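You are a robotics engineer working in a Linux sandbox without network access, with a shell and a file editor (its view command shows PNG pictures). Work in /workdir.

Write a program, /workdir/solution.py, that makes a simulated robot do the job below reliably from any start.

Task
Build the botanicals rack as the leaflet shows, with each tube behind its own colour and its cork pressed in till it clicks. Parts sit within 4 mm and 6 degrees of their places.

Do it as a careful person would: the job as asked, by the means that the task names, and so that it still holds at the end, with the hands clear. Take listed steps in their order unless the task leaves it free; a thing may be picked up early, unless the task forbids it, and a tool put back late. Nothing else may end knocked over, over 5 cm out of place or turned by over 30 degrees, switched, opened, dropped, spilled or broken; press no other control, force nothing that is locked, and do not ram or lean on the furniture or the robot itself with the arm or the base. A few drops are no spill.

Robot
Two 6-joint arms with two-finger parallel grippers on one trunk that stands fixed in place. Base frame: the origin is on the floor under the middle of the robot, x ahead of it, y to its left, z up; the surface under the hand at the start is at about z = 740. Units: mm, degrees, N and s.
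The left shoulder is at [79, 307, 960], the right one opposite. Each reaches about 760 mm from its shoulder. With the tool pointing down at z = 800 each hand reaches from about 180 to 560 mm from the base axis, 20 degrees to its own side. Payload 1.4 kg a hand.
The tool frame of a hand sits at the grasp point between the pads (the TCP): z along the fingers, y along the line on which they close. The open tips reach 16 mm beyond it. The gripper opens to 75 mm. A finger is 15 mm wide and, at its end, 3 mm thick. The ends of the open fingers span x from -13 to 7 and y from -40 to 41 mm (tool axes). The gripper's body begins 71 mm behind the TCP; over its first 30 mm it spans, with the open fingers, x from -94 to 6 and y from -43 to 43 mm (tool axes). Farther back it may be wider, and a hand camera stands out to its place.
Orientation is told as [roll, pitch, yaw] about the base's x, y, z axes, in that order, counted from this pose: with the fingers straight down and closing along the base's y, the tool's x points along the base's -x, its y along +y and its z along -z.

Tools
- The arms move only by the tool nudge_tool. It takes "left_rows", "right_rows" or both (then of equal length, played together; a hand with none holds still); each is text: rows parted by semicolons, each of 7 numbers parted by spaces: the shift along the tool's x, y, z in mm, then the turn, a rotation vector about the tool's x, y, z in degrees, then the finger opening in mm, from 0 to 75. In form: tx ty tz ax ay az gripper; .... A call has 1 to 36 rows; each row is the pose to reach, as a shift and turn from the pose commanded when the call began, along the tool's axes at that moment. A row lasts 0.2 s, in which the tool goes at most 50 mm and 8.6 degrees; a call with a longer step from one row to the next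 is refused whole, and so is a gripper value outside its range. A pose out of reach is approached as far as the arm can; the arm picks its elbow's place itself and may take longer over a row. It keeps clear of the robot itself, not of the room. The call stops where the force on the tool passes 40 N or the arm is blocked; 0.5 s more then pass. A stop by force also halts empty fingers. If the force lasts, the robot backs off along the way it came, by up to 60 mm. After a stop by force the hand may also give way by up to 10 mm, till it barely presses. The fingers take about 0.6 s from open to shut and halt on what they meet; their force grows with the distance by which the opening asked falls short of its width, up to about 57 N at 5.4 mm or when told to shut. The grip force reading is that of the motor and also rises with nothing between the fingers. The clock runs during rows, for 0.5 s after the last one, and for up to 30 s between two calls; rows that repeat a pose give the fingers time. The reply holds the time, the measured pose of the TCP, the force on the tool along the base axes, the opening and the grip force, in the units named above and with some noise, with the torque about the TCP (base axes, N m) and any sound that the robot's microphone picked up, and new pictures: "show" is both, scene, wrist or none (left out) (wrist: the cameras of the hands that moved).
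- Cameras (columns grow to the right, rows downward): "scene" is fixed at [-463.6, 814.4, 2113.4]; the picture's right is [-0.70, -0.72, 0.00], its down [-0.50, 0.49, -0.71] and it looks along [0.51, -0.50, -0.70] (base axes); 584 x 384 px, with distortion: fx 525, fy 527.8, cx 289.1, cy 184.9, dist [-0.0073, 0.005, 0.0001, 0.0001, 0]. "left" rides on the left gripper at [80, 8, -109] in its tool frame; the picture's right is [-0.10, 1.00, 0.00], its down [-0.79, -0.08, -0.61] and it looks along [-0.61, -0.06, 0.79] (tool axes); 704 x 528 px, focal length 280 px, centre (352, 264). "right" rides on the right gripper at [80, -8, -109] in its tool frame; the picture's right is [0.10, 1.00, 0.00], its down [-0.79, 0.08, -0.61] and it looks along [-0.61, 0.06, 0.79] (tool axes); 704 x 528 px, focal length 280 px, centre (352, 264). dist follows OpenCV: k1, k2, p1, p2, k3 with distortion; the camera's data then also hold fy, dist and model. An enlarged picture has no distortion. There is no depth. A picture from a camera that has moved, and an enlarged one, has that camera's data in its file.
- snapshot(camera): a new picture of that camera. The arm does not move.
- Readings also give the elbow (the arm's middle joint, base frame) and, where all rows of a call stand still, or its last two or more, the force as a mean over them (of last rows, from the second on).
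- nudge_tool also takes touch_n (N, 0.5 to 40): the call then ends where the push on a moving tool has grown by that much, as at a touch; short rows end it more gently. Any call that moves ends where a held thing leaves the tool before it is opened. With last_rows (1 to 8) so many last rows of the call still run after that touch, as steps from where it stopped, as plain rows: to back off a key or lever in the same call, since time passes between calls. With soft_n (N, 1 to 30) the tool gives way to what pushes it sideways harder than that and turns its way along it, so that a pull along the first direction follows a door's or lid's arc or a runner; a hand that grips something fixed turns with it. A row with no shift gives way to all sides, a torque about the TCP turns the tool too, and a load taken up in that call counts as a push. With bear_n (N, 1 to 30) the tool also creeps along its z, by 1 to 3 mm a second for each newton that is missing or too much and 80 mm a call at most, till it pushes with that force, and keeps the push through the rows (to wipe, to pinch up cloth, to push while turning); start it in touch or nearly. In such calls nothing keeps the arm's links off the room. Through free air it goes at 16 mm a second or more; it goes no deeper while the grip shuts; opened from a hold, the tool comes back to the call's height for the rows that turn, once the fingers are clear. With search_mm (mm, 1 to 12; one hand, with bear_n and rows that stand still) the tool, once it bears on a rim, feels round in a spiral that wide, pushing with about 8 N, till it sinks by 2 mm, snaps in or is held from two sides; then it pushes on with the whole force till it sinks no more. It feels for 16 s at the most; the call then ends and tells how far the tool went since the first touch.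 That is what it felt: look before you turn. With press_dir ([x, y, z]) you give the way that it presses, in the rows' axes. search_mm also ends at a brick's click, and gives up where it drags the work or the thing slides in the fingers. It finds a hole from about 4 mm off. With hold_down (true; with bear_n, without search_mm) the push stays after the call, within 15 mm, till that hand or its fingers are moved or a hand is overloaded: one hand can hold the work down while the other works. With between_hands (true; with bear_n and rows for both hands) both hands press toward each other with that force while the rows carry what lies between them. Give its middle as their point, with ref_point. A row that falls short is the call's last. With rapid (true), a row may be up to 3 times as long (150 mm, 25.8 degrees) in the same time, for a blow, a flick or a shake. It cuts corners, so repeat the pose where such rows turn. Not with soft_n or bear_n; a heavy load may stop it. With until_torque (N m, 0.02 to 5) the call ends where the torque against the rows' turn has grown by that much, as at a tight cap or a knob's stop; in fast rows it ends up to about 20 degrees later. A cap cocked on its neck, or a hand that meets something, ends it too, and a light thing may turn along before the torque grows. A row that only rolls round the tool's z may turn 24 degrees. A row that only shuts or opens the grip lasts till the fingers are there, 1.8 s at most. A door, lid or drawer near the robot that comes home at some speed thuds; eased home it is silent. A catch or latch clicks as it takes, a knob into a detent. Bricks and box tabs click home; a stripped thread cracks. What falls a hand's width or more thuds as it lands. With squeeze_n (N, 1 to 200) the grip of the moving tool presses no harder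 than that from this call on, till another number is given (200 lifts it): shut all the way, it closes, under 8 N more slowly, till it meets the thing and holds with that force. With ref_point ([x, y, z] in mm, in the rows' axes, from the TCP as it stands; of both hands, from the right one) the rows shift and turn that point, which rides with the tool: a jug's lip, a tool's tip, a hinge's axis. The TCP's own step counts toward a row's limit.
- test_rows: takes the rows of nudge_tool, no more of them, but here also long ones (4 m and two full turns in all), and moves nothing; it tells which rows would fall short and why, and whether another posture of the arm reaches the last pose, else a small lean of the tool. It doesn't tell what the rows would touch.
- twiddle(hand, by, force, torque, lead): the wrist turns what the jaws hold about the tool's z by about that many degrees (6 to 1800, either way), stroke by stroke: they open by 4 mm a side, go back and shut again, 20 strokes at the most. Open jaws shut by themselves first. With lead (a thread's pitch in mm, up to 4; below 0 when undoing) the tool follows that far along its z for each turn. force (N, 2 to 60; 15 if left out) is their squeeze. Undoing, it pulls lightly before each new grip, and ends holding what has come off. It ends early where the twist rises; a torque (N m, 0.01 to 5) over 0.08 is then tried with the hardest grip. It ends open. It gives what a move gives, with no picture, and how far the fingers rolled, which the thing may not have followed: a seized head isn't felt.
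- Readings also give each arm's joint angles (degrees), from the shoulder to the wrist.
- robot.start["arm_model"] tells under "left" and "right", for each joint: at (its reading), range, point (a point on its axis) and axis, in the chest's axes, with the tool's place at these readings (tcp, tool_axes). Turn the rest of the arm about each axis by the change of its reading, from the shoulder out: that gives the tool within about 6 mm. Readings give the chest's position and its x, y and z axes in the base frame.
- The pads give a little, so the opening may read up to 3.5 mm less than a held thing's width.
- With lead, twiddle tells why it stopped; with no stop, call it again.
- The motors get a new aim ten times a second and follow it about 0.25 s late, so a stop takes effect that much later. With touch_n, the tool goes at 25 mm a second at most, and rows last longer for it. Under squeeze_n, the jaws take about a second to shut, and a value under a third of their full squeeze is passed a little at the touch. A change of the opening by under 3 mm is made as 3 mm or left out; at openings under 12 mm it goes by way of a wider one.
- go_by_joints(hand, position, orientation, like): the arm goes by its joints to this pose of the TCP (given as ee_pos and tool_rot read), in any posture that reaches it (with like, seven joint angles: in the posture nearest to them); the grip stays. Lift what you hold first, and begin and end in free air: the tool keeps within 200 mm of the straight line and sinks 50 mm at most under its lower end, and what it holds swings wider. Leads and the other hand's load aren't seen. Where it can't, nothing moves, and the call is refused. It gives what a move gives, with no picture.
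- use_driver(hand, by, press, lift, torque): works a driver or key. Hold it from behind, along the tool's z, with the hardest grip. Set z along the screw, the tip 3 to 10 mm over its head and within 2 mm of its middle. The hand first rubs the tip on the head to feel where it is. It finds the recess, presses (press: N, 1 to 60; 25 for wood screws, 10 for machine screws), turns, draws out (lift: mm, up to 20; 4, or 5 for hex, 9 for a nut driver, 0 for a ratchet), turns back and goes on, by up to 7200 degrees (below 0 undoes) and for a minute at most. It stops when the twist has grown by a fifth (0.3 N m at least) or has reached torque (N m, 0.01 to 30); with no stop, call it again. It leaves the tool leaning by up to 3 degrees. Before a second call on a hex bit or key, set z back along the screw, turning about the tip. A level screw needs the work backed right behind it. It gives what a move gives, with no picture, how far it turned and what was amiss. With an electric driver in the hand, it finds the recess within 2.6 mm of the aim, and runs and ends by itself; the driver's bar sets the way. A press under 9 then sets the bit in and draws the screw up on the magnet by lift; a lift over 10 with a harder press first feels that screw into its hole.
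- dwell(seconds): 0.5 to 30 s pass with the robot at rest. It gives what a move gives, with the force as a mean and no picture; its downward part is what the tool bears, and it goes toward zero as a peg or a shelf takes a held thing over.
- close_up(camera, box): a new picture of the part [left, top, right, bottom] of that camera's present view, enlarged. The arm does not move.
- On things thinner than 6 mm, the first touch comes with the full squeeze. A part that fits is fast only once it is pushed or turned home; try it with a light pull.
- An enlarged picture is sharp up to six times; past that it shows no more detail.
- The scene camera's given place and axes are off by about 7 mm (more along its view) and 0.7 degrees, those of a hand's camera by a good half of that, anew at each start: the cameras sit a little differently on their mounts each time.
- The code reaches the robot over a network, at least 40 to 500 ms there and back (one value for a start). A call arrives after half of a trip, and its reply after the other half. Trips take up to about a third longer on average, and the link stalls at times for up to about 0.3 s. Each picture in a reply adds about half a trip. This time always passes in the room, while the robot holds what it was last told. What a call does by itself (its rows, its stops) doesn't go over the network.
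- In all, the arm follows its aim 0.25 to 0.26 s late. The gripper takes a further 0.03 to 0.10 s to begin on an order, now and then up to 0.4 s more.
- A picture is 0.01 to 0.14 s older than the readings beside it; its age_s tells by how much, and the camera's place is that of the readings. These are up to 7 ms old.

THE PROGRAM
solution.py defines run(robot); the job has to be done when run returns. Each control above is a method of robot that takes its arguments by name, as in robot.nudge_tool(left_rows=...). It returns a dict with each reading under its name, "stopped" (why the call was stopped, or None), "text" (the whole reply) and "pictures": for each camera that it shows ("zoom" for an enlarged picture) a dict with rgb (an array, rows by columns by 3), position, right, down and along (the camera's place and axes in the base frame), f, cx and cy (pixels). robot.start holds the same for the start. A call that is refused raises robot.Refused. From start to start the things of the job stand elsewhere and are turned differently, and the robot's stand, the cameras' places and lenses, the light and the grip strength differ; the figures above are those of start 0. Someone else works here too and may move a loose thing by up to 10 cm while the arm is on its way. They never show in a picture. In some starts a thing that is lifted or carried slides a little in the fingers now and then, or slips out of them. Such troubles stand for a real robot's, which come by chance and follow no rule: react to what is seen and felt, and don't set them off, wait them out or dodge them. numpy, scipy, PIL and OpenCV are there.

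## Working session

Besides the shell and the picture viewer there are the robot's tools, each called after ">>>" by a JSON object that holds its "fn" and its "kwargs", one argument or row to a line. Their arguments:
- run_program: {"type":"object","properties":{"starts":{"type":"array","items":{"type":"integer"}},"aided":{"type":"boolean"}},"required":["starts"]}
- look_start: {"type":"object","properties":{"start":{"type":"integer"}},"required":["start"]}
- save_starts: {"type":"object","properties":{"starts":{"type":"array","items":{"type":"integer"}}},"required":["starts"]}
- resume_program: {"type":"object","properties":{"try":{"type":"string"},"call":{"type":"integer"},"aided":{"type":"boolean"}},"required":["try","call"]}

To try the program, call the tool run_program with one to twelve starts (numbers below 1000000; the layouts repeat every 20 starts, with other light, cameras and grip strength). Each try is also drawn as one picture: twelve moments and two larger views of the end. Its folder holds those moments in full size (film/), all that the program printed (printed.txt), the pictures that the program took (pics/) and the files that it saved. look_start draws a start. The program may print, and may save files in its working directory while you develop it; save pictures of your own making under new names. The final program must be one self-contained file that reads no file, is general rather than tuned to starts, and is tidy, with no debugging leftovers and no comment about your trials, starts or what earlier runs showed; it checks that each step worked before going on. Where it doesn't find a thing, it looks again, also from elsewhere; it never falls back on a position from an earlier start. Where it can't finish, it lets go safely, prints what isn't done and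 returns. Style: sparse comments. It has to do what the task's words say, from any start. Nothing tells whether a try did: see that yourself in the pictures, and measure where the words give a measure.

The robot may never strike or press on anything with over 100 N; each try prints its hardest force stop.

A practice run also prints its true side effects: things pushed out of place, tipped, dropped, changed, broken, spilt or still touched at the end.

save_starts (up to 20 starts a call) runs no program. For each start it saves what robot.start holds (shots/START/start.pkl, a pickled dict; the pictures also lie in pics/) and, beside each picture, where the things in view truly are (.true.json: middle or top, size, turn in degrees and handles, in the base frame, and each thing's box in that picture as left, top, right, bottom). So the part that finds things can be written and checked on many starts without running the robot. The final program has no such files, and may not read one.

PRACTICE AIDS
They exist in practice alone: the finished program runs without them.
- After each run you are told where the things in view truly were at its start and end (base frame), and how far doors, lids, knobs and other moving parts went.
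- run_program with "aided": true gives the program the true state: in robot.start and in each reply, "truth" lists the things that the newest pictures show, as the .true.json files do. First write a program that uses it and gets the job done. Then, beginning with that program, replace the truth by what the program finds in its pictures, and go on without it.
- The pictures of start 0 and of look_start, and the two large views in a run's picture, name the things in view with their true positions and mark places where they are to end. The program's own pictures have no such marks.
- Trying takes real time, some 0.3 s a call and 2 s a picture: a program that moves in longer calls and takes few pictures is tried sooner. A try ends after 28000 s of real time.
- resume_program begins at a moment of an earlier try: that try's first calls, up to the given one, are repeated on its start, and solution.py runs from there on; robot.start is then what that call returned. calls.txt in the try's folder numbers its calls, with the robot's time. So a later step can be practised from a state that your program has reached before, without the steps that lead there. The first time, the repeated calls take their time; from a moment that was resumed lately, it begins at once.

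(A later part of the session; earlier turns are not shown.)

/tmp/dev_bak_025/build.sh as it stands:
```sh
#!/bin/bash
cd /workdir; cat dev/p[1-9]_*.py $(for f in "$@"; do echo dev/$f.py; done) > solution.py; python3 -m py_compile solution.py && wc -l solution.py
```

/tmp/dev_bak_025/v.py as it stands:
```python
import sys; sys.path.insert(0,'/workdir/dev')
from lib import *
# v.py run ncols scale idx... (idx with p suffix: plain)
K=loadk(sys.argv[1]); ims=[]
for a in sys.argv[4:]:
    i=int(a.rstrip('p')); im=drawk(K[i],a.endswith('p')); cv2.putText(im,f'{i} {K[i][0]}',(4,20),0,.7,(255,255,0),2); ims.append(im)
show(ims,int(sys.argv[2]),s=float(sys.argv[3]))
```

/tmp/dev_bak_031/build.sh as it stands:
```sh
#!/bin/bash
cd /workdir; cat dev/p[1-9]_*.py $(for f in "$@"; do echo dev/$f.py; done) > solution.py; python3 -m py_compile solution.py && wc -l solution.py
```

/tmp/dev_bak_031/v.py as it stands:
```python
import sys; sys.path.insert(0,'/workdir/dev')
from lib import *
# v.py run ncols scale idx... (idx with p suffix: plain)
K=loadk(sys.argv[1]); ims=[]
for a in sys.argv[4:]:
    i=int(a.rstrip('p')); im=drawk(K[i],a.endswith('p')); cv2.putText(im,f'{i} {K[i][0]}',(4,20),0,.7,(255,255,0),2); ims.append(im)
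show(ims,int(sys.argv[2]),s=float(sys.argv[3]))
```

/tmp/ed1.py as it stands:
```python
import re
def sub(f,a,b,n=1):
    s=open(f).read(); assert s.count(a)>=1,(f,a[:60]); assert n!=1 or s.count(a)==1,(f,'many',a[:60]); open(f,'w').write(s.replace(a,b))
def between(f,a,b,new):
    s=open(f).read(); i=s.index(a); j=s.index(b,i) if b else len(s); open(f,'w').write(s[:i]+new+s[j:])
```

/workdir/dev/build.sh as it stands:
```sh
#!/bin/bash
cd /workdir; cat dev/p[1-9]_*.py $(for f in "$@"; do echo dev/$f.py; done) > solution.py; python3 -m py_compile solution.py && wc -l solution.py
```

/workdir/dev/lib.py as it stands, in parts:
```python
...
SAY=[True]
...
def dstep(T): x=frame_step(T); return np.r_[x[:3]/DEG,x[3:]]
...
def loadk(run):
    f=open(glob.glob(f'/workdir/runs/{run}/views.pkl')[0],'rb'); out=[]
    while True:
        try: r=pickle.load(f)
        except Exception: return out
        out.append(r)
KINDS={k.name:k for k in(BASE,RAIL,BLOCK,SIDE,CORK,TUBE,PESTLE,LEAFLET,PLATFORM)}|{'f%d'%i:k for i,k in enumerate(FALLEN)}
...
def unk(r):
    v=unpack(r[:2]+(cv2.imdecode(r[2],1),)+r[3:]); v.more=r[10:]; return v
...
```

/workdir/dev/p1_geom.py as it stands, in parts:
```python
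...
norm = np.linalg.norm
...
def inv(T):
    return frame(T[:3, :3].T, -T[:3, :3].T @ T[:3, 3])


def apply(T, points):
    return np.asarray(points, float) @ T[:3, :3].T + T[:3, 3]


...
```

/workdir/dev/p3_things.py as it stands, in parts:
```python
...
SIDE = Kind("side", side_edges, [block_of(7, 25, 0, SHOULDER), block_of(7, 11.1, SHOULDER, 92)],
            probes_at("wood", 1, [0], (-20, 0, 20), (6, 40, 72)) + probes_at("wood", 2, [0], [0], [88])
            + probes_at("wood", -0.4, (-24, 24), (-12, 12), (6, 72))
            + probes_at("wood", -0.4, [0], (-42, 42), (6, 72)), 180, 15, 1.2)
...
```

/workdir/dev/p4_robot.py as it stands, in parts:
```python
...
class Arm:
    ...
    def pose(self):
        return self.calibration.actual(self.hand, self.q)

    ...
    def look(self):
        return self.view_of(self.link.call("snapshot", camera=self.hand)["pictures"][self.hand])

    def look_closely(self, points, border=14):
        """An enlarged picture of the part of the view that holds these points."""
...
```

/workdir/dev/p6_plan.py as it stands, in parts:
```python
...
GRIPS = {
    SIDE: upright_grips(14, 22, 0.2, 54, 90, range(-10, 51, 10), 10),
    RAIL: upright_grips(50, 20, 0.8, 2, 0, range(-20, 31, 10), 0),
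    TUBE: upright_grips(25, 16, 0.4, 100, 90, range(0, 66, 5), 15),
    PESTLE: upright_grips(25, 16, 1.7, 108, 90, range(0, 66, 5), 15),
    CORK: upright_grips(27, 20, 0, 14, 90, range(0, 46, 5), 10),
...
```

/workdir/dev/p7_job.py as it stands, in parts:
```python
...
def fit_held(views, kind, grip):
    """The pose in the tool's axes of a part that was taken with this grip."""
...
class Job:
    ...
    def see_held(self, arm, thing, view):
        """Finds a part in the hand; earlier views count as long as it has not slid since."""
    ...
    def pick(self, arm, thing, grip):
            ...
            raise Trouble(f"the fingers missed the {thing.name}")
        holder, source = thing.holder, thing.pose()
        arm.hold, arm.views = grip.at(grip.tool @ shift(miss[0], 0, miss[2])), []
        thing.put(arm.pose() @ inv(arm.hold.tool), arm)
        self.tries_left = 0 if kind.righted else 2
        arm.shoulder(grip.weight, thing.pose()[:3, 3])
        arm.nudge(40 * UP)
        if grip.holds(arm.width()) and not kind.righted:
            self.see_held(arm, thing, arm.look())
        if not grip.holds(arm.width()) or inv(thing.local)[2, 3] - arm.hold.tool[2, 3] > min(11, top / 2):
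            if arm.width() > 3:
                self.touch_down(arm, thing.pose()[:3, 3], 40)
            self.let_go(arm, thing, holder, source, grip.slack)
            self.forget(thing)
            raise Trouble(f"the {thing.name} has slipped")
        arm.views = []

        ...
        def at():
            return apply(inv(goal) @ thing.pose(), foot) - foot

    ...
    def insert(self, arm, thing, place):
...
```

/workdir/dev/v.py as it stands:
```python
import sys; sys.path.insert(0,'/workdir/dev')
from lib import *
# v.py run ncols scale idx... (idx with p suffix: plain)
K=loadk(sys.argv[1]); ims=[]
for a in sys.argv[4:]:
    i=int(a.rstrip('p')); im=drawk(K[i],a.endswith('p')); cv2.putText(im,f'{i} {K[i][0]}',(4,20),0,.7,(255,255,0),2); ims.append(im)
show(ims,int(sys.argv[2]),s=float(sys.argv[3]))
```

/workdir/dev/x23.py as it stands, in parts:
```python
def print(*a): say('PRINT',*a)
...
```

```bash
cd /workdir && python3 dev/v.py 039_start140 3 0.7 30 30p 45; cat dev/lib.py | head -70
```

```text
import glob,pickle,json,os
for f in sorted(glob.glob('/workdir/dev/p[1-9]_*.py')): exec(compile(open(f).read(),f,'exec'))
SAY=[True]
def say(*a):
    if SAY[0]: print(' '.join(np.array2string(x,precision=2,suppress_small=True) if isinstance(x,np.ndarray) else f'{x:.2f}' if isinstance(x,float) else str(x) for x in a))
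def keep(*a): pass
def ck(*a): pass
np.set_printoptions(precision=2,suppress=True,linewidth=170)
def cam_of(p): return frame(orthonormal(np.array([p['right'],p['down'],p['along']]).T),p['position'])
def read_pose(r,h): return frame(Rotation.from_euler('xyz',r[h+'_tool_rot'],degrees=True).as_matrix()@DOWNWARD,r[h+'_ee_pos'])
def loadv(run):
    L=pickle.load(open(glob.glob(f'/workdir/runs/{run}/log.pkl')[0],'rb')); out=[]; last=None
    for name,k,r in L:
        if 'left_ee_pos' in r: last=r
        for c,p in (r.get('pictures') or {}).items():
            h=k['camera'] if c=='zoom' else c
            if h=='scene': continue
            v=View(p,h,np.array(last[h+'_joint angles'])[Chain.JOINTS],read_pose(last,h),last[h+'_gripper_width'])
            v.given=cam_of(p); v.tag=name; v.r=last; v.cmd=k.get('cmd',{}).get(h); out.append(v)
    return L,out
def overlay(v,T,E,im=None,col=(255,0,0),s=1,solids=(),gam=.7):
    if im is None: im=cv2.resize((255*(v.rgb/255)**gam).astype('u1'),None,fx=s,fy=s,interpolation=cv2.INTER_CUBIC)
    if callable(E): E=E(apply(inv(T),v.cam[:3,3]))
    P=apply(T,E[:,:3]); P=P[~hides(solids,v.cam[:3,3],P)]
    for u in (v.project(P)+.5)*s-.5:
        if abs(u).max()<5000: cv2.circle(im,tuple(np.int32(np.round(u*16))),14,col,-1,cv2.LINE_AA,4)
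    return im
def show(ims,n=3,name='/tmp/m.png',s=1):
    if isinstance(ims,np.ndarray): ims=[ims]; n=1
    h=max(i.shape[0] for i in ims); w=max(i.shape[1] for i in ims)
    ims=[cv2.copyMakeBorder(np.ascontiguousarray(i).astype('u1'),0,h-i.shape[0],0,w-i.shape[1],0) for i in ims]
    while len(ims)%n: ims.append(np.zeros_like(ims[0]))
    im=np.vstack([np.hstack(ims[i:i+n]) for i in range(0,len(ims),n)])
    if s!=1: im=cv2.resize(im,None,fx=s,fy=s,interpolation=cv2.INTER_AREA)
    cv2.imwrite(name,np.ascontiguousarray(im[...,::-1]))
def truth(s):
    out=[]
    for c in ('scene','left','right'):
        for x in json.load(open(f'/workdir/shots/{s%20}/pics/000_{c}.true.json'))['things']:
            if not any(o['name']==x['name'] and o['centre']==x['centre'] for o in out): out.append(x)
    return out
def tpose(t): return standing(*t['centre'][:2],t['yaw'],t['foot_top_z'][0])
def dstep(T): x=frame_step(T); return np.r_[x[:3]/DEG,x[3:]]
def unpack(rec):
    tag,h,rgb,f,c,q,tool,w,cam,mount=rec[:10]
    v=View({'rgb':rgb,'f':f,'cx':c[0],'cy':c[1]},h,q,tool,w); v.set_mount(mount); v.cam=cam; v.tag=tag; return v
def loadx(run):
    L,*rest=pickle.load(open(glob.glob(f'/workdir/runs/{run}/log.pkl')[0],'rb')); return [unpack(r) for r in L],*rest
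def loadk(run):
    f=open(glob.glob(f'/workdir/runs/{run}/views.pkl')[0],'rb'); out=[]
    while True:
        try: r=pickle.load(f)
        except Exception: return out
        out.append(r)
KINDS={k.name:k for k in(BASE,RAIL,BLOCK,SIDE,CORK,TUBE,PESTLE,LEAFLET,PLATFORM)}|{'f%d'%i:k for i,k in enumerate(FALLEN)}
def kname(k): return next((n for n in KINDS if KINDS[n] is k),"posed")
def unk(r):
    v=unpack(r[:2]+(cv2.imdecode(r[2],1),)+r[3:]); v.more=r[10:]; return v
def drawk(r,plain=False):
    v=unk(r); im=(255*(v.rgb/255)**.75).astype('u1')
    if not plain and len(v.more)>1 and v.more[0] in KINDS:
        overlay(v,v.more[1],KINDS[v.more[0]].edges,im)
        if len(v.more)>2: overlay(v,v.more[2],base_edges,im,(0,255,0))
    return im
def offline(path):
    src=open('/workdir/dev/dbg.py').read(); g=globals(); g.update(_pk=pickle,_n=[0],_K=KINDS)
    exec(src[src.index('def restore'):src.index('_run=run')],g)
    class R: start={}
    return restore(R,path)
def teleport(arm,T):
```

View /tmp/m.png

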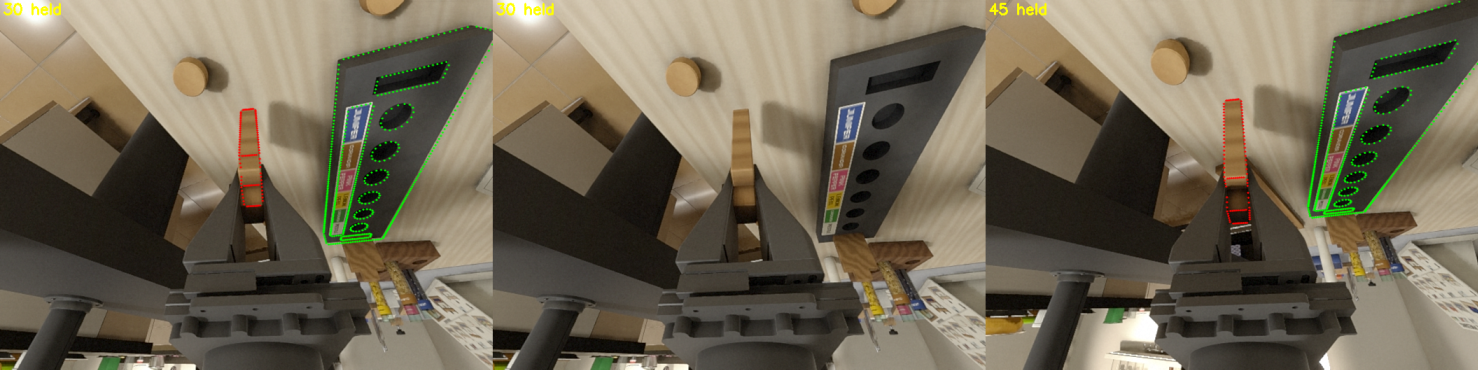

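```bash
cd /workdir && python3 - <<'EOF'
import sys; sys.path.insert(0,'/tmp')
from ed1 import *
sub('/workdir/dev/p7_job.py',"            self.see_held(arm, thing, arm.look())\n","            self.see_held(arm, thing, arm.look_closely(apply(thing.pose(), kind.corners)))\n")
EOF
cat > /tmp/t97.py <<'EOF'
import sys; sys.path.insert(0,'/workdir/dev')
from lib import *
import collections
SAY[0]=False
n=collections.Counter(); 
for d in sorted(glob.glob('/workdir/runs/031_*'))[int(sys.argv[1])::2]:
    K=loadk(d.split('/')[-1])
    for i,r in enumerate(K):
        if r[0]!='held': continue
        v=unk(r); k=KINDS[v.more[0]]
        if k not in (SIDE,): continue
        tool=v.more[3]
        if not isinstance(tool,np.ndarray) or tool.shape!=(4,4):
            g=[g for g in GRIPS[k] if abs(g.tilt-float(tool))<1][0]
        else: g=GRIPS[k][0].at(tool)
        fit=fit_held([v],k,g)
        was=inv(v.cam@inv(v.mount))@v.more[1]
        e=dstep(inv(was)@fit.T); n[k.name]+=1
        if norm(e[3:])>2: print(d[-6:],i,k.name,round(fit.good,2),e)
print(n)
EOF
(python3 /tmp/t97.py 0 & python3 /tmp/t97.py 1; wait) 2>&1 | tail -20
```

```text
Traceback (most recent call last):
  File "/tmp/t97.py", line 7, in <module>
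    K=loadk(d.split('/')[-1])
  File "/workdir/dev/lib.py", line 50, in loadk
    f=open(glob.glob(f'/workdir/runs/{run}/views.pkl')[0],'rb'); out=[]
           ~~~~~~~~~~~~~~~~~~~~~~~~~~~~~~~~~~~~~~~~~~~^^^
IndexError: list index out of range
Traceback (most recent call last):
  File "/tmp/t97.py", line 7, in <module>
    K=loadk(d.split('/')[-1])
  File "/workdir/dev/lib.py", line 50, in loadk
    f=open(glob.glob(f'/workdir/runs/{run}/views.pkl')[0],'rb'); out=[]
           ~~~~~~~~~~~~~~~~~~~~~~~~~~~~~~~~~~~~~~~~~~~^^^
IndexError: list index out of range
```

```bash
cd /workdir && ls runs | tr '\n' ' '; ls runs/*/views.pkl | wc -l; ls runs/*/views.pkl | head -3; ls runs/031_start120 | head -5; df -h /workdir | tail -1; cat dev/sum.sh
```

```text
002_start5 003_start5 004_start1 005_start1 006_start0 006_start18 006_start2 006_start3 006_start6 006_start7 007_start0 007_start3 008_start0 008_start2 008_start3 008_start6 009_start20 009_start21 009_start22 009_start23 009_start24 009_start25 009_start26 009_start27 009_start28 009_start29 010_start1 011_start1 012_start1 012_start4 013_start1 013_start3 014_start3 015_start1 015_start3 016_start1 016_start3 016_start4 017_start1 017_start3 018_start1 019_start1 019_start3 020_start3 021_start3 022_start3 023_start0 023_start1 024_start0 024_start1 025_start102 025_start103 025_start104 025_start105 025_start106 025_start107 025_start108 025_start109 025_start110 025_start111 025_start112 025_start113 026_start102 026_start103 026_start104 026_start105 026_start106 026_start107 026_start108 026_start109 026_start110 026_start111 026_start114 026_start115 027_start109 028_start109 029_start115 030_start111 031_start116 031_start117 031_start118 031_start119 031_start120 031_start121 031_start124 031_start129 031_start131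 031_start132 031_start133 031_start135 032_start104 033_start104 034_start111 035_start140 035_start141 035_start142 035_start143 035_start145 035_start146 035_start147 036_start140 036_start141 036_start142 036_start143 036_start145 036_start146 037_start140 038_start143 039_start140 57
runs/010_start1/views.pkl
runs/011_start1/views.pkl
runs/012_start1/views.pkl
calls.txt
ck0.pkl
ck103.pkl
ck156.pkl
ck196.pkl
/dev/vda        252G  3.9G   78G   5% /
#!/bin/bash
for d in /workdir/runs/$1_*; do echo "${d##*_start}: blk $(grep -c 'blocked' $d/log.txt) home $(grep -c 'press 6 ' $d/log.txt) | $(grep 'TROUBLE\|Traceback' $d/log.txt | sed 's/TROUBLE //; s/the //' | uniq -c | sed 's/^ *1 //; s/^ *//' | head -${2:-5} | tr '\n' ';' | cut -c1-220)"; done
```

```bash
cd /workdir && dev/build.sh dbg && cat dev/dbg.py | head -80 | cut -c1-220
```

```text
2251 solution.py


# ---- dev logging
import pickle as _pk, time as _tm
LOG=[]; _out=open('log.txt','w')
def dstep(T): x=frame_step(T); return np.r_[x[:3]/DEG,x[3:]]
def say(*a):
    _out.write(' '.join('['+' '.join('%.1f'%v for v in x.ravel())+']' if isinstance(x,np.ndarray) else f'{x:.2f}' if isinstance(x,float) else str(x) for x in a)+'\n'); _out.flush()
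_keepf=open('views.pkl','wb')
def keep(tag,v,*more):
    say('  @%d %s'%(len(LOG),tag)); LOG.append(1)
    _pk.dump((tag,v.hand,cv2.imencode('.png',v.rgb.astype('u1'))[1],v.f,v.centre+.5,v.q,v.tool,v.width,v.cam,v.mount)+more,_keepf); _keepf.flush()
_job=[None]; _slip={}; _ji=Job.__init__
def _jinit(self,robot): _ji(self,robot); _job[0]=self
Job.__init__=_jinit
_seen={}; _call=Link.call; _n=[0]
def _logged(self,name,**k):
    r=_call(self,name,**k); _n[0]+=1
    for t in r.get('truth') or []:
        c=np.array(t['centre'],float); old=_seen.setdefault(t['name'],[])
        if not any(abs(c-o).max()<1.5 for o in old): old.append(c); say('   TRUE',t['name'],c,t.get('yaw'),t.get('foot_top_z'))
    if _job[0] and r.get('truth') and 'left_ee_pos' in r:
        for a in _job[0].arms:
            th=_job[0].held(a)
            if not th: _slip.pop(a.hand,None); continue
            T=a.calibration.actual(a.hand,a.chain.solve(a.told()))@th.local; mid=apply(T,[0,0,th.kind.height/2])
            d=min((np.array(t['centre'])-mid for t in r['truth']),key=norm); d=T[:3,:3].T@d; key=T[:3,:3]@d
            now=apply(th.local,d+[0,0,th.kind.height/2])
            if a.hand not in _slip or norm(now-_slip[a.hand])>3.5:
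                say('   SLIP' if a.hand in _slip else '   GRIPPED',th.name,d,'z',mid[2],'w',r[a.hand+'_gripper_width']); _slip[a.hand]=now
    if name in('snapshot','close_up'):
        say(' #%d'%_n[0],name,np.array(r[k['camera']+'_ee_pos']) if 'left_ee_pos' in r and k['camera']!='scene' else ''); return r
    h='left' if 'left_rows' in k or k.get('hand')=='left' else 'right'
    o={a:b for a,b in k.items() if 'rows' not in a or a=='last_rows'}; rows=k.get(h+'_rows','').split(';')
    extra=[l for l in r['text'].split('\n') if l and not any(l.startswith(p) for p in('time','left','right','chest'))]
    say(' #%d'%_n[0],h[0],len(rows),'['+' '.join('%.1f'%float(v) for v in rows[-1].split())+']',o or '','->',np.array(r[h+'_ee_pos']),'F',np.array(r[h+'_contact_force']),'w',r[h+'_gripper_width'],r['stopped'] or '',' | '
    return r
Link.call=_logged
_K={k.name:k for k in(BASE,RAIL,BLOCK,SIDE,CORK,TUBE,PESTLE,LEAFLET,PLATFORM)}|{'f%d'%i:k for i,k in enumerate(FALLEN)}
def kname(k): return next((n for n in _K if _K[n] is k),"posed")
def _state(o,job):
    def enc(v):
        if isinstance(v,Kind): return ('K',kname(v)) if kname(v)!='posed' else ('R',[kname(v.righted),v.rest])
        if isinstance(v,Grip): return ('G',[v.tool,v.width,v.slack,v.weight])
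        if isinstance(v,Place): return ('P',PLACES.index(v))
        if isinstance(v,Thing): return ('T',job.things.index(v)) if v in job.things else None
        if isinstance(v,Arm): return ('A',job.arms.index(v))
        if isinstance(v,list): return [enc(x) for x in v]
        if isinstance(v,tuple): return ('L',[enc(x) for x in v])
        return v
    return {k:enc(v) for k,v in o.__dict__.items() if k not in('link','calibration','chain','chains','arms','things','views') and not callable(v)}
def ck(job,tag=''):
    st={k:v for k,v in _start[0].items() if k!='pictures'}; st['pictures']={c:{k:v for k,v in p.items() if k!='rgb'} for c,p in _start[0]['pictures'].items()}
    _pk.dump((st,job.link.reply|{'pictures':None},_state(job,job),_state(job.calibration,job),[_state(a,job) for a in job.arms],[_state(t,job) for t in job.things],_n[0]),open('ck%d.pkl'%_n[0],'wb')); say('CK',_n[0],tag,
_start=[None]; _li=Link.__init__
def _init(self,robot):
    if _start[0] is None: _start[0]=robot.start
    _li(self,robot)
Link.__init__=_init
def restore(robot,path):
    st,reply,J,C,A,T,n=_pk.load(open(path,'rb')); now=robot.start; _n[0]=n
    class R: start=st
    job=Job(R); job.link.robot=robot; job.link.reply=now if 'left_ee_pos' in now else reply
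    job.things=[Thing(BASE,np.eye(4)) for _ in T]
    def dec(v):
        if isinstance(v,list): return [dec(x) for x in v]
        if isinstance(v,tuple) and v[0]=='G': return Grip(*v[1])
        if isinstance(v,tuple) and v[0]=='R': return posed(_K[v[1][0]],v[1][1])
        if isinstance(v,tuple) and v[0]=='L': return tuple(dec(v[1]))
        if isinstance(v,tuple) and len(v)==2 and isinstance(v[0],str): return _K[v[1]] if v[0]=='K' else PLACES[v[1]] if v[0]=='P' else job.things[v[1]] if v[0]=='T' else job.arms[v[1]]
        return v
    for o,d in [(job,J),(job.calibration,C),*zip(job.arms,A),*zip(job.things,T)]: o.__dict__.update({k:dec(v) for k,v in d.items()})
    job.failed=[f for f in job.failed if isinstance(f[2],Grip)]
    for a in job.arms:
        if isinstance(a.hold,np.ndarray): a.hold=GRIPS[job.held(a).kind][0].at(a.hold) if job.held(a) else None; job.tries_left=2
    return job

_run=run
def run(robot):
    try: _run(robot)
```

>>> {"fn": "run_program", "kwargs": {
  "starts": [150,151,152,153,154,155,156,157,158,159,160,161],
  "aided": true
}}

```text
start 150: the program ran to its end; ended at 1678 s after 769 calls; force stops 0; side effects: none; picture: runs/040_start150/film.png
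truly, at the start (base frame, mm): slate rack base middle [470.0, -48.0, 752.0], turned -85.0 degrees; rack side middle [394.0, 198.0, 786.0], turned -68.0 degrees; rack side middle [346.0, 273.0, 786.0], turned -115.0 degrees; holed rail middle [330.0, -15.0, 746.0], turned -88.0 degrees; juniper tube middle [549.0, -353.0, 807.0], turned -117.0 degrees; coriander tube middle [521.0, -276.0, 807.0], turned -117.0 degrees; pink pepper tube middle [524.0, -402.0, 807.0], turned -117.0 degrees; lemon peel tube middle [470.0, -374.0, 807.0], turned -117.0 degrees; cardamom tube middle [495.0, -325.0, 807.0], turned -117.0 degrees; pestle middle [574.0, -304.0, 813.0], turned -117.0 degrees; cork middle [515.0, 163.0, 753.0], turned -54.0 degrees; cork middle [449.0, 254.0, 753.0], turned -106.0 degrees; cork middle [522.0, 330.0, 753.0], turned -119.0 degrees; cork middle [554.0, 225.0, 753.0], turned -103.0 degrees; cork middle [522.0, 277.0, 753.0], turned -90.0 degrees; filling block middle [522.0, -339.0, 758.0], turned -117.0 degrees
truly, at the end (base frame, mm): slate rack base middle [470.0, -48.0, 752.0], turned -85.0 degrees; rack side middle [482.0, -188.0, 796.0], turned -85.0 degrees; rack side middle [457.0, 91.0, 796.0], turned -85.0 degrees; holed rail middle [469.0, -49.0, 832.0], turned -85.0 degrees; juniper tube middle [460.0, 57.0, 812.0], turned -55.0 degrees; coriander tube middle [464.0, 14.0, 812.0], turned -67.0 degrees; pink pepper tube middle [468.0, -27.0, 812.0], turned -65.0 degrees; lemon peel tube middle [471.0, -69.0, 812.0], turned -84.0 degrees; cardamom tube middle [475.0, -111.0, 812.0], turned -84.0 degrees; pestle middle [480.0, -152.0, 818.0], turned -56.0 degrees; cork middle [471.0, -69.0, 876.0], turned -78.0 degrees; cork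 middle [464.0, 14.0, 876.0], turned -132.0 degrees; cork middle [460.0, 57.0, 876.0], turned -155.0 degrees; cork middle [475.0, -111.0, 876.0], turned -140.0 degrees; cork middle [468.0, -27.0, 876.0], turned -125.0 degrees; filling block middle [522.0, -339.0, 758.0], turned -117.0 degrees

start 151: the simulator could not run this start; take another

start 152: the simulator could not run this start; take another

start 153: the program ran to its end; ended at 2010 s after 915 calls; force stops 0; side effects: none; picture: runs/040_start153/film.png
truly, at the start (base frame, mm): slate rack base middle [499.0, 6.0, 752.0], turned 89.0 degrees; rack side middle [346.0, 202.0, 786.0], turned -106.0 degrees; rack side middle [333.0, 274.0, 786.0], turned -78.0 degrees; holed rail middle [347.0, -22.0, 746.0], turned -82.0 degrees; juniper tube middle [520.0, -320.0, 807.0], turned -100.0 degrees; coriander tube middle [471.0, -255.0, 807.0], turned -100.0 degrees; pink pepper tube middle [511.0, -374.0, 807.0], turned -100.0 degrees; lemon peel tube middle [452.0, -364.0, 807.0], turned -100.0 degrees; cardamom tube middle [461.0, -310.0, 807.0], turned -100.0 degrees; pestle middle [530.0, -266.0, 813.0], turned -100.0 degrees; cork middle [575.0, 249.0, 753.0], turned -128.0 degrees; cork middle [381.0, 332.0, 753.0], turned -95.0 degrees; cork middle [589.0, 328.0, 753.0], turned -53.0 degrees; cork middle [472.0, 261.0, 753.0], turned -63.0 degrees; cork middle [484.0, 360.0, 753.0], turned -96.0 degrees; curing dish middle [372.0, -735.0, 758.0], turned -90.0 degrees
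truly, at the end (base frame, mm): slate rack base middle [499.0, 6.0, 752.0], turned 89.0 degrees; rack side middle [500.0, 147.0, 796.0], turned -91.0 degrees; rack side middle [497.0, -133.0, 796.0], turned 89.0 degrees; holed rail middle [498.0, 7.0, 832.0], turned -91.0 degrees; juniper tube middle [497.0, -98.0, 812.0], turned -72.0 degrees; coriander tube middle [497.0, -56.0, 812.0], turned -77.0 degrees; pink pepper tube middle [497.0, -14.0, 812.0], turned -59.0 degrees; lemon peel tube middle [498.0, 28.0, 812.0], turned -51.0 degrees; cardamom tube middle [500.0, 70.0, 812.0], turned -60.0 degrees; pestle middle [500.0, 112.0, 818.0], turned -85.0 degrees; cork middle [497.0, -14.0, 876.0], turned -149.0 degrees; cork middle [500.0, 70.0, 876.0], turned -135.0 degrees; cork middle [497.0, -56.0, 876.0], turned -94.0 degrees; cork middle [498.0, 28.0, 876.0], turned -83.0 degrees; cork middle [497.0, -98.0, 876.0], turned -146.0 degrees; filling block middle [491.0, -315.0, 758.0], turned -100.0 degrees
Trouble: the white has slipped
Trouble: the white is not where it was
Trouble: no white was found within reach

start 154: the program ran to its end; ended at 1562 s after 756 calls; force stops 0; side effects: none; picture: runs/040_start154/film.png
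truly, at the start (base frame, mm): slate rack base middle [434.0, -8.0, 752.0], turned -95.0 degrees; rack side middle [303.0, 160.0, 786.0], turned -97.0 degrees; rack side middle [267.0, 230.0, 786.0], turned -69.0 degrees; holed rail middle [320.0, -39.0, 746.0], turned -88.0 degrees; juniper tube middle [386.0, -346.0, 807.0], turned -83.0 degrees; coriander tube middle [319.0, -299.0, 807.0], turned -83.0 degrees; pink pepper tube middle [393.0, -400.0, 807.0], turned -83.0 degrees; lemon peel tube middle [334.0, -408.0, 807.0], turned -83.0 degrees; cardamom tube middle [327.0, -353.0, 807.0], turned -83.0 degrees; pestle middle [379.0, -291.0, 813.0], turned -83.0 degrees; cork middle [532.0, 217.0, 753.0], turned 50.0 degrees; cork middle [401.0, 202.0, 753.0], turned -109.0 degrees; cork middle [521.0, 322.0, 753.0], turned -102.0 degrees; cork middle [405.0, 276.0, 753.0], turned -99.0 degrees; cork middle [456.0, 294.0, 753.0], turned -79.0 degrees; filling block middle [356.0, -349.0, 758.0], turned -83.0 degrees
truly, at the end (base frame, mm): slate rack base middle [434.0, -8.0, 752.0], turned -95.0 degrees; rack side middle [446.0, 132.0, 796.0], turned -95.0 degrees; rack side middle [422.0, -147.0, 796.0], turned 85.0 degrees; holed rail middle [433.0, -7.0, 832.0], turned -95.0 degrees; juniper tube middle [442.0, 98.0, 812.0], turned -64.0 degrees; coriander tube middle [439.0, 56.0, 812.0], turned -104.0 degrees; pink pepper tube middle [436.0, 13.0, 812.0], turned -37.0 degrees; lemon peel tube middle [431.0, -29.0, 812.0], turned -8.0 degrees; cardamom tube middle [428.0, -70.0, 812.0], turned -36.0 degrees; pestle middle [425.0, -113.0, 818.0], turned -24.0 degrees; cork middle [442.0, 98.0, 876.0], turned -53.0 degrees; cork middle [439.0,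 56.0, 876.0], turned 137.0 degrees; cork middle [431.0, -29.0, 876.0], turned -147.0 degrees; cork middle [436.0, 13.0, 876.0], turned -134.0 degrees; cork middle [428.0, -70.0, 876.0], turned -123.0 degrees; filling block middle [356.0, -349.0, 758.0], turned -83.0 degrees

start 155: the program ran to its end; ended at 1793 s after 797 calls; force stops 0; side effects: none; picture: runs/040_start155/film.png
truly, at the start (base frame, mm): slate rack base middle [494.0, -17.0, 752.0], turned -68.0 degrees; rack side middle [381.0, 192.0, 786.0], turned -117.0 degrees; rack side middle [355.0, 312.0, 786.0], turned -100.0 degrees; holed rail middle [324.0, -116.0, 746.0], turned 86.0 degrees; juniper tube middle [496.0, -295.0, 807.0], turned -87.0 degrees; coriander tube middle [433.0, -243.0, 807.0], turned -87.0 degrees; pink pepper tube middle [499.0, -350.0, 807.0], turned -87.0 degrees; lemon peel tube middle [439.0, -352.0, 807.0], turned -87.0 degrees; cardamom tube middle [436.0, -298.0, 807.0], turned -87.0 degrees; pestle middle [493.0, -240.0, 813.0], turned -87.0 degrees; cork middle [460.0, 193.0, 753.0], turned -93.0 degrees; cork middle [435.0, 248.0, 753.0], turned -79.0 degrees; cork middle [374.0, 356.0, 753.0], turned 98.0 degrees; cork middle [620.0, 191.0, 753.0], turned -100.0 degrees; cork middle [620.0, 275.0, 753.0], turned -62.0 degrees; filling block middle [466.0, -296.0, 758.0], turned -87.0 degrees
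truly, at the end (base frame, mm): slate rack base middle [494.0, -16.0, 752.0], turned -68.0 degrees; rack side middle [441.0, 114.0, 796.0], turned -68.0 degrees; rack side middle [546.0, -146.0, 796.0], turned -68.0 degrees; holed rail middle [493.0, -15.0, 832.0], turned 112.0 degrees; juniper tube middle [455.0, 82.0, 812.0], turned -58.0 degrees; coriander tube middle [470.0, 42.0, 812.0], turned -47.0 degrees; pink pepper tube middle [486.0, 4.0, 812.0], turned -47.0 degrees; lemon peel tube middle [501.0, -35.0, 812.0], turned -47.0 degrees; cardamom tube middle [517.0, -75.0, 812.0], turned -68.0 degrees; pestle middle [533.0, -113.0, 818.0], turned -58.0 degrees; cork middle [455.0, 82.0, 876.0], turned -152.0 degrees; cork middle [486.0, 4.0, 876.0], turned -107.0 degrees; cork middle [470.0, 42.0, 876.0], turned 49.0 degrees; cork middle [517.0, -75.0, 876.0], turned -127.0 degrees; cork middle [501.0, -35.0, 876.0], turned -98.0 degrees; filling block middle [466.0, -296.0, 758.0], turned -87.0 degrees
Trouble: the base was not seen well enough

start 156: the simulator could not run this start; take another

start 157: the simulator could not run this start; take another

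start 158: the program ran to its end; ended at 2678 s after 1209 calls; force stops 3, the hardest at 91 N; side effects: none; picture: runs/040_start158/film.png
truly, at the start (base frame, mm): slate rack base middle [520.0, -49.0, 752.0], turned 91.0 degrees; rack side middle [294.0, 178.0, 786.0], turned -117.0 degrees; rack side middle [341.0, 315.0, 786.0], turned -61.0 degrees; holed rail middle [340.0, -57.0, 746.0], turned 78.0 degrees; juniper tube middle [456.0, -338.0, 807.0], turned -86.0 degrees; coriander tube middle [392.0, -288.0, 807.0], turned -86.0 degrees; pink pepper tube middle [460.0, -393.0, 807.0], turned -86.0 degrees; lemon peel tube middle [401.0, -398.0, 807.0], turned -86.0 degrees; cardamom tube middle [396.0, -343.0, 807.0], turned -86.0 degrees; pestle middle [452.0, -283.0, 813.0], turned -86.0 degrees; cork middle [527.0, 169.0, 753.0], turned -149.0 degrees; cork middle [378.0, 183.0, 753.0], turned -117.0 degrees; cork middle [402.0, 264.0, 753.0], turned -84.0 degrees; cork middle [585.0, 222.0, 753.0], turned -55.0 degrees; cork middle [479.0, 255.0, 753.0], turned -122.0 degrees; filling block middle [426.0, -340.0, 758.0], turned -86.0 degrees
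truly, at the end (base frame, mm): slate rack base middle [520.0, -49.0, 752.0], turned 91.0 degrees; rack side middle [523.0, -189.0, 796.0], turned 92.0 degrees; rack side middle [516.0, 91.0, 796.0], turned -88.0 degrees; holed rail middle [519.0, -48.0, 832.0], turned 91.0 degrees; juniper tube middle [459.0, -338.0, 807.0], turned -85.0 degrees; coriander tube middle [395.0, -286.0, 807.0], turned -99.0 degrees; pink pepper tube middle [520.0, -70.0, 812.0], turned -6.0 degrees; cardamom tube middle [339.0, 350.0, 802.0], turned -166.0 degrees; pestle middle [458.0, -274.0, 814.0], turned -90.0 degrees; cork middle [527.0, 169.0, 753.0], turned -149.0 degrees; cork middle [378.0, 183.0, 753.0], turned -117.0 degrees; cork middle [402.0, 264.0, 753.0], turned -84.0 degrees; cork middle [479.0, 255.0, 753.0], turned -122.0 degrees; filling block middle [428.0, -339.0, 758.0], turned -85.0 degrees; curing dish middle [322.0, -785.0, 758.0], turned -90.0 degrees
Trouble: the rail is not where it was
Trouble: no blue was found within reach
Trouble: the right arm was stopped on its way: stopped in row 5 (right hand): the force on the tool passed its limit at 48 N (the readings are from after the stop); the commanded pose is now the measured one
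Trouble: no blue was found within reach
Trouble: no blue was found within reach
Trouble: no blue was found within reach
Trouble: the right arm was stopped on its way: stopped in row 5 (right hand): the force on the tool passed its limit at 45 N (the readings are from after the stop); the commanded pose is now the measured one
Trouble: the green does not go in
Trouble: the green does not go in
Trouble: the green is not where it was
Trouble: the green does not go in
Trouble: the green does not go in
Trouble: the green has slipped
Not in place: blue, brown, green, cork, cork, cork, cork, cork, white

start 159: the simulator could not run this start; take another

start 160: the simulator could not run this start; take another

start 161: the program ran to its end; ended at 1598 s after 782 calls; force stops 0; side effects: none; picture: runs/040_start161/film.png
truly, at the start (base frame, mm): slate rack base middle [406.0, -49.0, 752.0], turned -96.0 degrees; rack side middle [323.0, 171.0, 786.0], turned -79.0 degrees; rack side middle [325.0, 299.0, 786.0], turned -63.0 degrees; holed rail middle [278.0, -20.0, 746.0], turned -92.0 degrees; juniper tube middle [459.0, -361.0, 807.0], turned -102.0 degrees; coriander tube middle [412.0, -295.0, 807.0], turned -102.0 degrees; pink pepper tube middle [448.0, -415.0, 807.0], turned -102.0 degrees; lemon peel tube middle [389.0, -402.0, 807.0], turned -102.0 degrees; cardamom tube middle [401.0, -348.0, 807.0], turned -102.0 degrees; pestle middle [471.0, -307.0, 813.0], turned -102.0 degrees; cork middle [421.0, 175.0, 753.0], turned -99.0 degrees; cork middle [344.0, 225.0, 753.0], turned -81.0 degrees; cork middle [487.0, 331.0, 753.0], turned 104.0 degrees; cork middle [470.0, 166.0, 753.0], turned -98.0 degrees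; cork middle [559.0, 265.0, 753.0], turned -75.0 degrees; filling block middle [430.0, -355.0, 758.0], turned -102.0 degrees
truly, at the end (base frame, mm): slate rack base middle [405.0, -49.0, 752.0], turned -96.0 degrees; rack side middle [420.0, 90.0, 796.0], turned -96.0 degrees; rack side middle [390.0, -189.0, 796.0], turned 84.0 degrees; holed rail middle [405.0, -50.0, 832.0], turned -96.0 degrees; juniper tube middle [416.0, 54.0, 812.0], turned -46.0 degrees; coriander tube middle [413.0, 13.0, 812.0], turned -60.0 degrees; pink pepper tube middle [408.0, -28.0, 812.0], turned -46.0 degrees; lemon peel tube middle [403.0, -70.0, 812.0], turned -55.0 degrees; cardamom tube middle [399.0, -112.0, 812.0], turned -77.0 degrees; pestle middle [393.0, -155.0, 818.0], turned -26.0 degrees; cork middle [399.0, -112.0, 876.0], turned -134.0 degrees; cork middle [413.0, 13.0, 876.0], turned -109.0 degrees; cork middle [408.0, -28.0, 876.0], turned 57.0 degrees; cork middle [403.0, -70.0, 876.0], turned -123.0 degrees; cork middle [416.0, 54.0, 876.0], turned 160.0 degrees; filling block middle [430.0, -355.0, 758.0], turned -102.0 degrees
Trouble: the rail is not where it was
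```

```bash
cd /workdir; ls -d runs/040*; cat dev/f.sh; grep -n "^PLAN\|^TROUBLE\|^RELAY\|^RIGHT\|^DRA\|stopped in\|  find \|tubes\|colour" runs/040_start158/log.txt | grep -v "find [rsbc][ailo][idor]" | cut -c1-170 | head -70
```

```text
runs/040_start150
runs/040_start151
runs/040_start152
runs/040_start153
runs/040_start154
runs/040_start155
runs/040_start156
runs/040_start157
runs/040_start158
runs/040_start159
runs/040_start160
runs/040_start161
#!/bin/bash
grep "DRA[WG]\|RIGHT\|RELAY\|PLAN\|TROUBLE\|grasp\|  stand\|  close\|OPEN\|  held\|CRASH\|Error" /workdir/runs/$1/log.txt | cut -c1-110 | sed -n "${2:-1,40}p"
74:  find leaflet leaflet 0.59 0.58 [575.4 -39.1 741.2] -95.70 0.53
75:  find leaflet leaflet 0.56 0.57 [210.0 -558.6 740.0] -89.99 0.02
76:  find leaflet leaflet 0.51 0.34 [581.7 -74.8 740.0] -86.50 0.00
92:PLAN side left 20.00 18.63
218:RELAY side left 90.00 10.00 23.57 [280.0 70.0] 20.00
272:PLAN side right 10.00 23.60
393:PLAN rail right 30.00 19.36
407:TROUBLE the rail is not where it was
461:PLAN rail right 30.00 16.36
585:TROUBLE no blue was found within reach
637:  find blue f4 0.26 0.57 [186.6 -520.6 744.4] 34.50 12.53
639:  find brown tube 0.49 0.40 [191.7 -300.1 740.2] 0.00 0.09
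640:  find brown tube 0.47 0.27 [196.9 -341.2 739.9] 0.00 0.01
641:  find brown tube 0.41 0.35 [191.0 -287.8 739.9] -0.00 0.03
642:  find brown f4 0.57 0.59 [420.7 -264.1 740.9] -175.24 0.13
643:  find brown f4 0.43 0.34 [187.8 461.0 740.2] 18.01 0.02
644:  find brown f4 0.40 0.29 [176.1 306.3 739.8] 142.15 0.07
646:  find pink tube 0.43 0.76 [462.6 -399.7 740.6] -0.00 0.13
647:  find pink tube 0.39 0.76 [462.6 -399.7 740.6] -0.00 0.13
648:  find pink f4 0.26 0.57 [186.6 -520.6 744.4] 34.50 12.53
650:  find yellow tube 0.36 0.75 [401.7 -418.2 739.8] 0.00 0.04
651:  find yellow f4 0.26 0.57 [186.6 -520.6 744.4] 34.50 12.53
652:  find yellow f4 0.26 0.62 [421.9 -377.1 742.1] 94.19 0.04
654:  find green tube 0.25 0.79 [395.9 -356.2 741.5] 0.01 0.37
655:  find green f4 0.35 0.62 [448.1 -438.3 740.2] -67.36 0.00
656:  find green f4 0.26 0.31 [205.8 -493.8 740.1] 62.55 0.00
658:RIGHT brown 4 right 180.00 30.00 16.54
662: #265 r 7 [53.8 -0.6 86.7 -0.0 0.3 -0.0 41.0]  -> [391.7 -268.7 873.9] F [-0.7 -0.1 3.0] w 41.00 stopped in row 5 (right hand): the force on the tool passed its limit
663:TROUBLE the right arm was stopped on its way: stopped in row 5 (right hand): the force on the tool passed its limit at 48 N (the readings are from after the stop); th
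723:  find brown tube 0.44 0.38 [198.5 221.1 741.0] 0.00 0.09
724:  find brown tube 0.42 0.44 [192.2 340.3 740.0] 0.00 0.03
725:  find brown tube 0.32 0.51 [386.2 -277.7 740.5] 0.01 0.18
726:  find brown f4 0.61 0.46 [206.5 366.8 755.9] 88.58 14.77
727:  find brown f4 0.53 0.41 [195.5 438.9 739.7] -83.30 0.02
728:  find brown f4 0.49 0.57 [206.7 475.3 738.9] 176.66 0.08
730:  find green f4 0.29 0.65 [454.5 -371.3 739.8] -166.28 0.01
732:PLAN yellow right 30.00 19.93
741:  colour [-1.0 -1.0 -1.0 0.8 -1.0 -1.0]
882:PLAN pink right 25.00 21.63
889:  colour [-1.0 -1.0 1.0 -1.0 -1.0 -1.0]
1032:TROUBLE no blue was found within reach
1084:  find blue tube 0.38 0.69 [455.9 -338.2 740.4] -0.01 0.14
1085:  find blue f4 0.26 0.72 [183.2 -509.3 746.8] 11.01 10.58
1087:  find brown tube 0.53 0.44 [196.7 -349.7 740.0] 0.00 0.03
1088:  find brown tube 0.49 0.39 [191.1 -308.2 739.8] -0.00 0.06
1089:  find brown tube 0.43 0.35 [191.3 -296.8 739.9] 0.00 0.02
1090:  find brown f4 0.55 0.51 [426.7 -262.8 739.7] -176.59 0.05
1091:  find brown f4 0.43 0.33 [182.1 458.7 740.2] 29.28 0.03
1092:  find brown f4 0.40 0.44 [211.7 -543.7 739.4] -91.02 0.01
1094:  find green tube 0.36 0.73 [396.3 -342.9 740.2] -0.00 0.52
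1095:  find green tube 0.27 0.75 [397.3 -354.4 741.9] -0.02 0.07
1096:  find green f4 0.26 0.72 [183.2 -509.3 746.8] 11.01 10.58
1098:TROUBLE no blue was found within reach
1151:  find brown tube 0.44 0.37 [197.9 217.6 740.5] 0.00 0.18
1152:  find brown tube 0.42 0.40 [201.9 340.4 739.9] -0.01 0.10
1153:  find brown tube 0.32 0.35 [198.3 220.2 741.0] 0.01 0.03
1154:  find brown f4 0.62 0.53 [201.6 355.4 753.9] 90.99 13.93
1155:  find brown f4 0.54 0.43 [196.4 452.9 740.7] -82.65 0.03
1156:  find brown f4 0.50 0.54 [205.4 475.2 739.4] 172.38 0.07
1158:  find green tube 0.26 0.71 [397.5 -349.4 741.1] -0.00 0.19
1160:TROUBLE no blue was found within reach
1213:  find blue tube 0.39 0.76 [460.7 -351.9 740.7] 0.01 0.20
1214:  find blue f4 0.25 0.52 [188.7 -509.4 758.7] 29.83 17.39
1216:  find brown tube 0.50 0.37 [196.0 -336.0 767.9] 24.01 0.07
1217:  find brown tube 0.50 0.36 [191.7 -303.2 739.9] -0.00 0.03
1218:  find brown tube 0.42 0.36 [192.0 -265.0 739.8] -0.00 0.14
1219:  find brown f4 0.55 0.62 [422.0 -261.3 741.1] -174.16 0.13
1220:  find brown f4 0.45 0.64 [446.3 -340.2 742.1] 2.77 0.15
1221:  find brown f4 0.43 0.34 [198.9 443.8 739.8] 12.68 0.02
1223:  find green tube 0.35 0.76 [398.5 -346.0 741.2] 0.00 0.18
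```

```bash
cd /workdir && grep -n "block" runs/040_start158/log.txt | grep -v blocked | cut -c1-130 | head -40; ls runs/040_start151; python3 dev/v.py 040_start158 3 0.7 6p 7p 8p; cat dev/p5_scene.py | sed -n 66,201p
```

```text
18:   TRUE filling block [426.0 -340.0 758.0] -86.00 [740.0, 776.0]
1231:   TRUE filling block [428.0 -339.0 758.0] -85.00 [740.0, 776.0]
2785:  find block block 0.30 0.29 [232.8 357.7 739.2] 0.14 0.07
ck0.pkl
log.txt
pics
printed.txt
solution.py
views.pkl
                      for a, b in itertools.combinations(np.array(corners, float), 2)])


def cloud_of(kind):
    """Points spread over a part."""
    pieces = []
    for low, high, is_round in kind.solids:
        if is_round:
            pieces += [arc(0, 0, z, high[0], 0, n=8)[:, :3] for z in np.linspace(low[2], high[2], 7)]
        else:
            pieces.append(wireframe(box_corners(*zip(low, high)), 12))
    return np.vstack(pieces)


def upright(T, z=None):
    return standing(T[0, 3], T[1, 3], yaw_of(T), T[2, 3] if z is None else z)


def at_rest(T):
    """Sets a pose level on the table, unless it clearly is not."""
    return upright(T, TABLE) if lean_of(T) <= 3 and T[2, 3] < TABLE + 9 else T


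def best_views(views, kind, T, solids, count):
    def worth(view):
        edges = in_sight(view, T, kind.edges(apply(inv(T), view.cam[:3, 3])), solids)[0]
        return len(edges) / norm(view.cam[:3, 3] - T[:3, 3])
    return sorted(views, key=worth, reverse=True)[:count]


def rate(views, kind, T, solids):
    """The best fit of a part that stands near T, and how well the views bear it out."""
    fits = [fit_standing(view, kind, T, solids) for view in best_views(views, kind, T, solids, 3)]
    worths = [fit.good * min(fit.count / 25, 1) for fit in fits]
    return fits[np.argmax(worths)], np.mean(sorted(worths)[-2:])


def refind(views, things, thing):
    """Rates a standing part where it was; a large one, whose holes repeat, also against places near by."""
    parts = family(things, thing)
    kind, T, solids = joined(parts), thing.pose(), solids_of(things, *parts)
    rated, starts = [rate(views, kind, T, solids)], []
    if thing.kind in (BASE, RAIL, BLOCK):
        starts.append(snap(best_views(views, kind, T, solids, 2), T, kind.edges, PUSHES, solids, 4))
    if thing.kind in (BASE, RAIL):
        starts += [rated[0][0].T @ shift(x) for x in range(-105, 106, 21) if x]
    rated += [rate(views, kind, start, solids) for start in starts]
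    say('  refind', thing.name, *[f'{w:.2f}' for f, w in rated])  #D
    return max(rated, key=lambda pair: pair[1] + 0.04 * (pair is rated[0]))


def rate_propped(views, kind, T, solids):
    """Rates a part near T that leans or lies on something else."""
    views, fits, length = best_views(views, kind, T, solids, 3), [], np.ptp(kind.corners[:, 0])
    rolls = range(-40, 41, 20) if kind in (FLAT_SIDE, EDGEWISE_SIDE, RAIL) else [0]
    pitches = np.degrees(np.arctan(np.arange(-40, 41, 20) / length)) if length > 50 else [0]
    leans = [shift(*-apply(lean, kind.corners.mean(0))[:2], -apply(lean, kind.corners)[:, 2].min()) @ lean
             for lean in step_grid(rolls, pitches, [0], [0], [0], [0])]
    for lean in leans + [shift(z=12), shift(z=BASE_TOP)]:
        start = snap(views, T @ lean, kind.edges, inv(lean) @ AROUND @ lean, solids, 4)
        prior = spread([10 if len(rolls) > 1 else 0.5, 10 if len(pitches) > 1 else 0.5, 10], 10)
        fits.append(fit_pose(views, start, kind.edges, prior, (7, 5, 3, 3), solids))
    return rate(views, kind, max(fits, key=lambda fit: fit.good).T, solids)


def without(view, solids):
    """A view in which the solids count little, and as bare table."""
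    view, mask = copy.copy(view), np.zeros(view.free.shape, np.uint8)
    for T, low, high, _ in solids:
        X = apply(inv(view.cam) @ T, wireframe(box_corners(*zip(np.subtract(low, 2), np.add(high, 2))), 40))
        if (X[:, 2] > 20).any():
            cv2.fillConvexPoly(mask, cv2.convexHull(np.int32(view.pixels(X[X[:, 2] > 20]))), 1)
    view.table, view.maps = view.table_tone(), {}
    view.tones = np.where(mask[..., None], view.table, view.tones)
    view.free = view.free * np.float32(1 - 0.85 * mask)
    return view


def find(views, kind, name, count, known, lost):
    """Up to count parts of a kind, clear of the known things, the surest first; lost ones may lie anyhow."""
    solids, ranked, found = solids_of(known), [], []
    bare = [without(view, solids) for view in views] if lost else views
    for kind in [kind] + [fallen for fallen in FALLEN if lost and fallen.name == kind.name]:
        probes = [(name if colour is OWN else colour, *more) for colour, *more in kind.probes]
        spots = search(bare, probes, *AREA, 4, kind.yaws, count + 8 + len(known) // 2, kind.apart)
        spots = [(score, T) for score, T in spots if score > 0.25 and gap(solids, apply(T, cloud_of(kind))) > -9]
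        turns = range(0, 360, 45 if kind is LYING_CORK else 180 if kind in FALLEN and kind.period else 360)
        for index, (score, T) in enumerate(spots[:count + 2]):
            rated = [rate(views, kind, T @ frame(rot_z(turn)), solids) for turn in turns]
            if lost and index < count and max(worth for _, worth in rated) < 0.85:
                rated += [rate_propped(views, kind, T @ frame(rot_z(turn)), solids) for turn in turns]
            fit, worth = max(rated, key=lambda pair: pair[1] - 0.08 * (rated.index(pair) >= len(turns)))
            if score + worth > kind.sure:
                ranked.append((worth + score * (0.3 if lost else 1), Thing(kind, at_rest(fit.T), name)))
            say('  find', name, kname(kind), float(score), worth, fit.T[:3, 3], yaw_of(fit.T), lean_of(fit.T))  #D
    for _, thing in sorted(ranked, key=lambda pair: -pair[0]):
        if len(found) < count and gap(solids + solids_of(found), apply(thing.pose(), cloud_of(thing.kind))) > -4:
            found.append(thing)
    return found


def colour_scores(views, T, solids):
    """How well the band of a tube standing at T fits each label's colour."""
    total, votes = np.zeros(len(LABELS)), 1e-3
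    for view in views:
        eye = apply(inv(T), view.cam[:3, 3])
        a, b = facing(12.8, eye)
        points = apply(T, np.vstack([arc(0, 0, z, 12.8, 0, a + 0.5, b - 0.5, 6)[:, :3] for z in (97, 101, 105)]))
        uv = view.project(points)
        weight = sample(view.free, uv) * ~hides(solids, view.cam[:3, 3], points) * (view.f / norm(eye)) ** 2
        weight *= apply(inv(view.cam), points)[:, 2] > 20
        total += [weight @ sample(view.colour(name), uv) for name in LABELS]
        votes += weight.sum()
    return total / votes


def find_tubes(views, block, things):
    """The tubes and the pestle that are not among the things, by their colours in the block."""
    wanted = [name for name in LABELS if all(thing.name != name for thing in things)]
    solids = solids_of(things, block)
    free = [Thing(TUBE, block.pose() @ shift(*place), holder=block) for place in BLOCK_PLACES]
    free = [spot for spot in free if gap(solids, apply(spot.pose(), [[0, 0, 60]])) > 0]
    if not wanted or not free:
        return []
    some = len(wanted) < len(LABELS)
    if some:
        worths = [rate(views, TUBE, spot.pose(), solids_of(things))[1] for spot in free]
        say('  occupied', np.array(worths) * 10)  #D
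        free = [spot for spot, worth in zip(free, worths) if worth > 0.4]
    scores = np.reshape([colour_scores(views, spot.pose(), solids + solids_of(free, spot)) for spot in free], (-1, 6))
    scores, found = scores[:, [LABELS.index(name) for name in wanted]], []
    for i, j in zip(*linear_sum_assignment(-scores)):
        say('  tube', i, wanted[j], scores[i])  #D
        if scores[i, j] > (-0.2 if some else -0.7):
            found.append(Thing(PESTLE if wanted[j] == "white" else TUBE, free[i].pose(), wanted[j], block))
    return found
```

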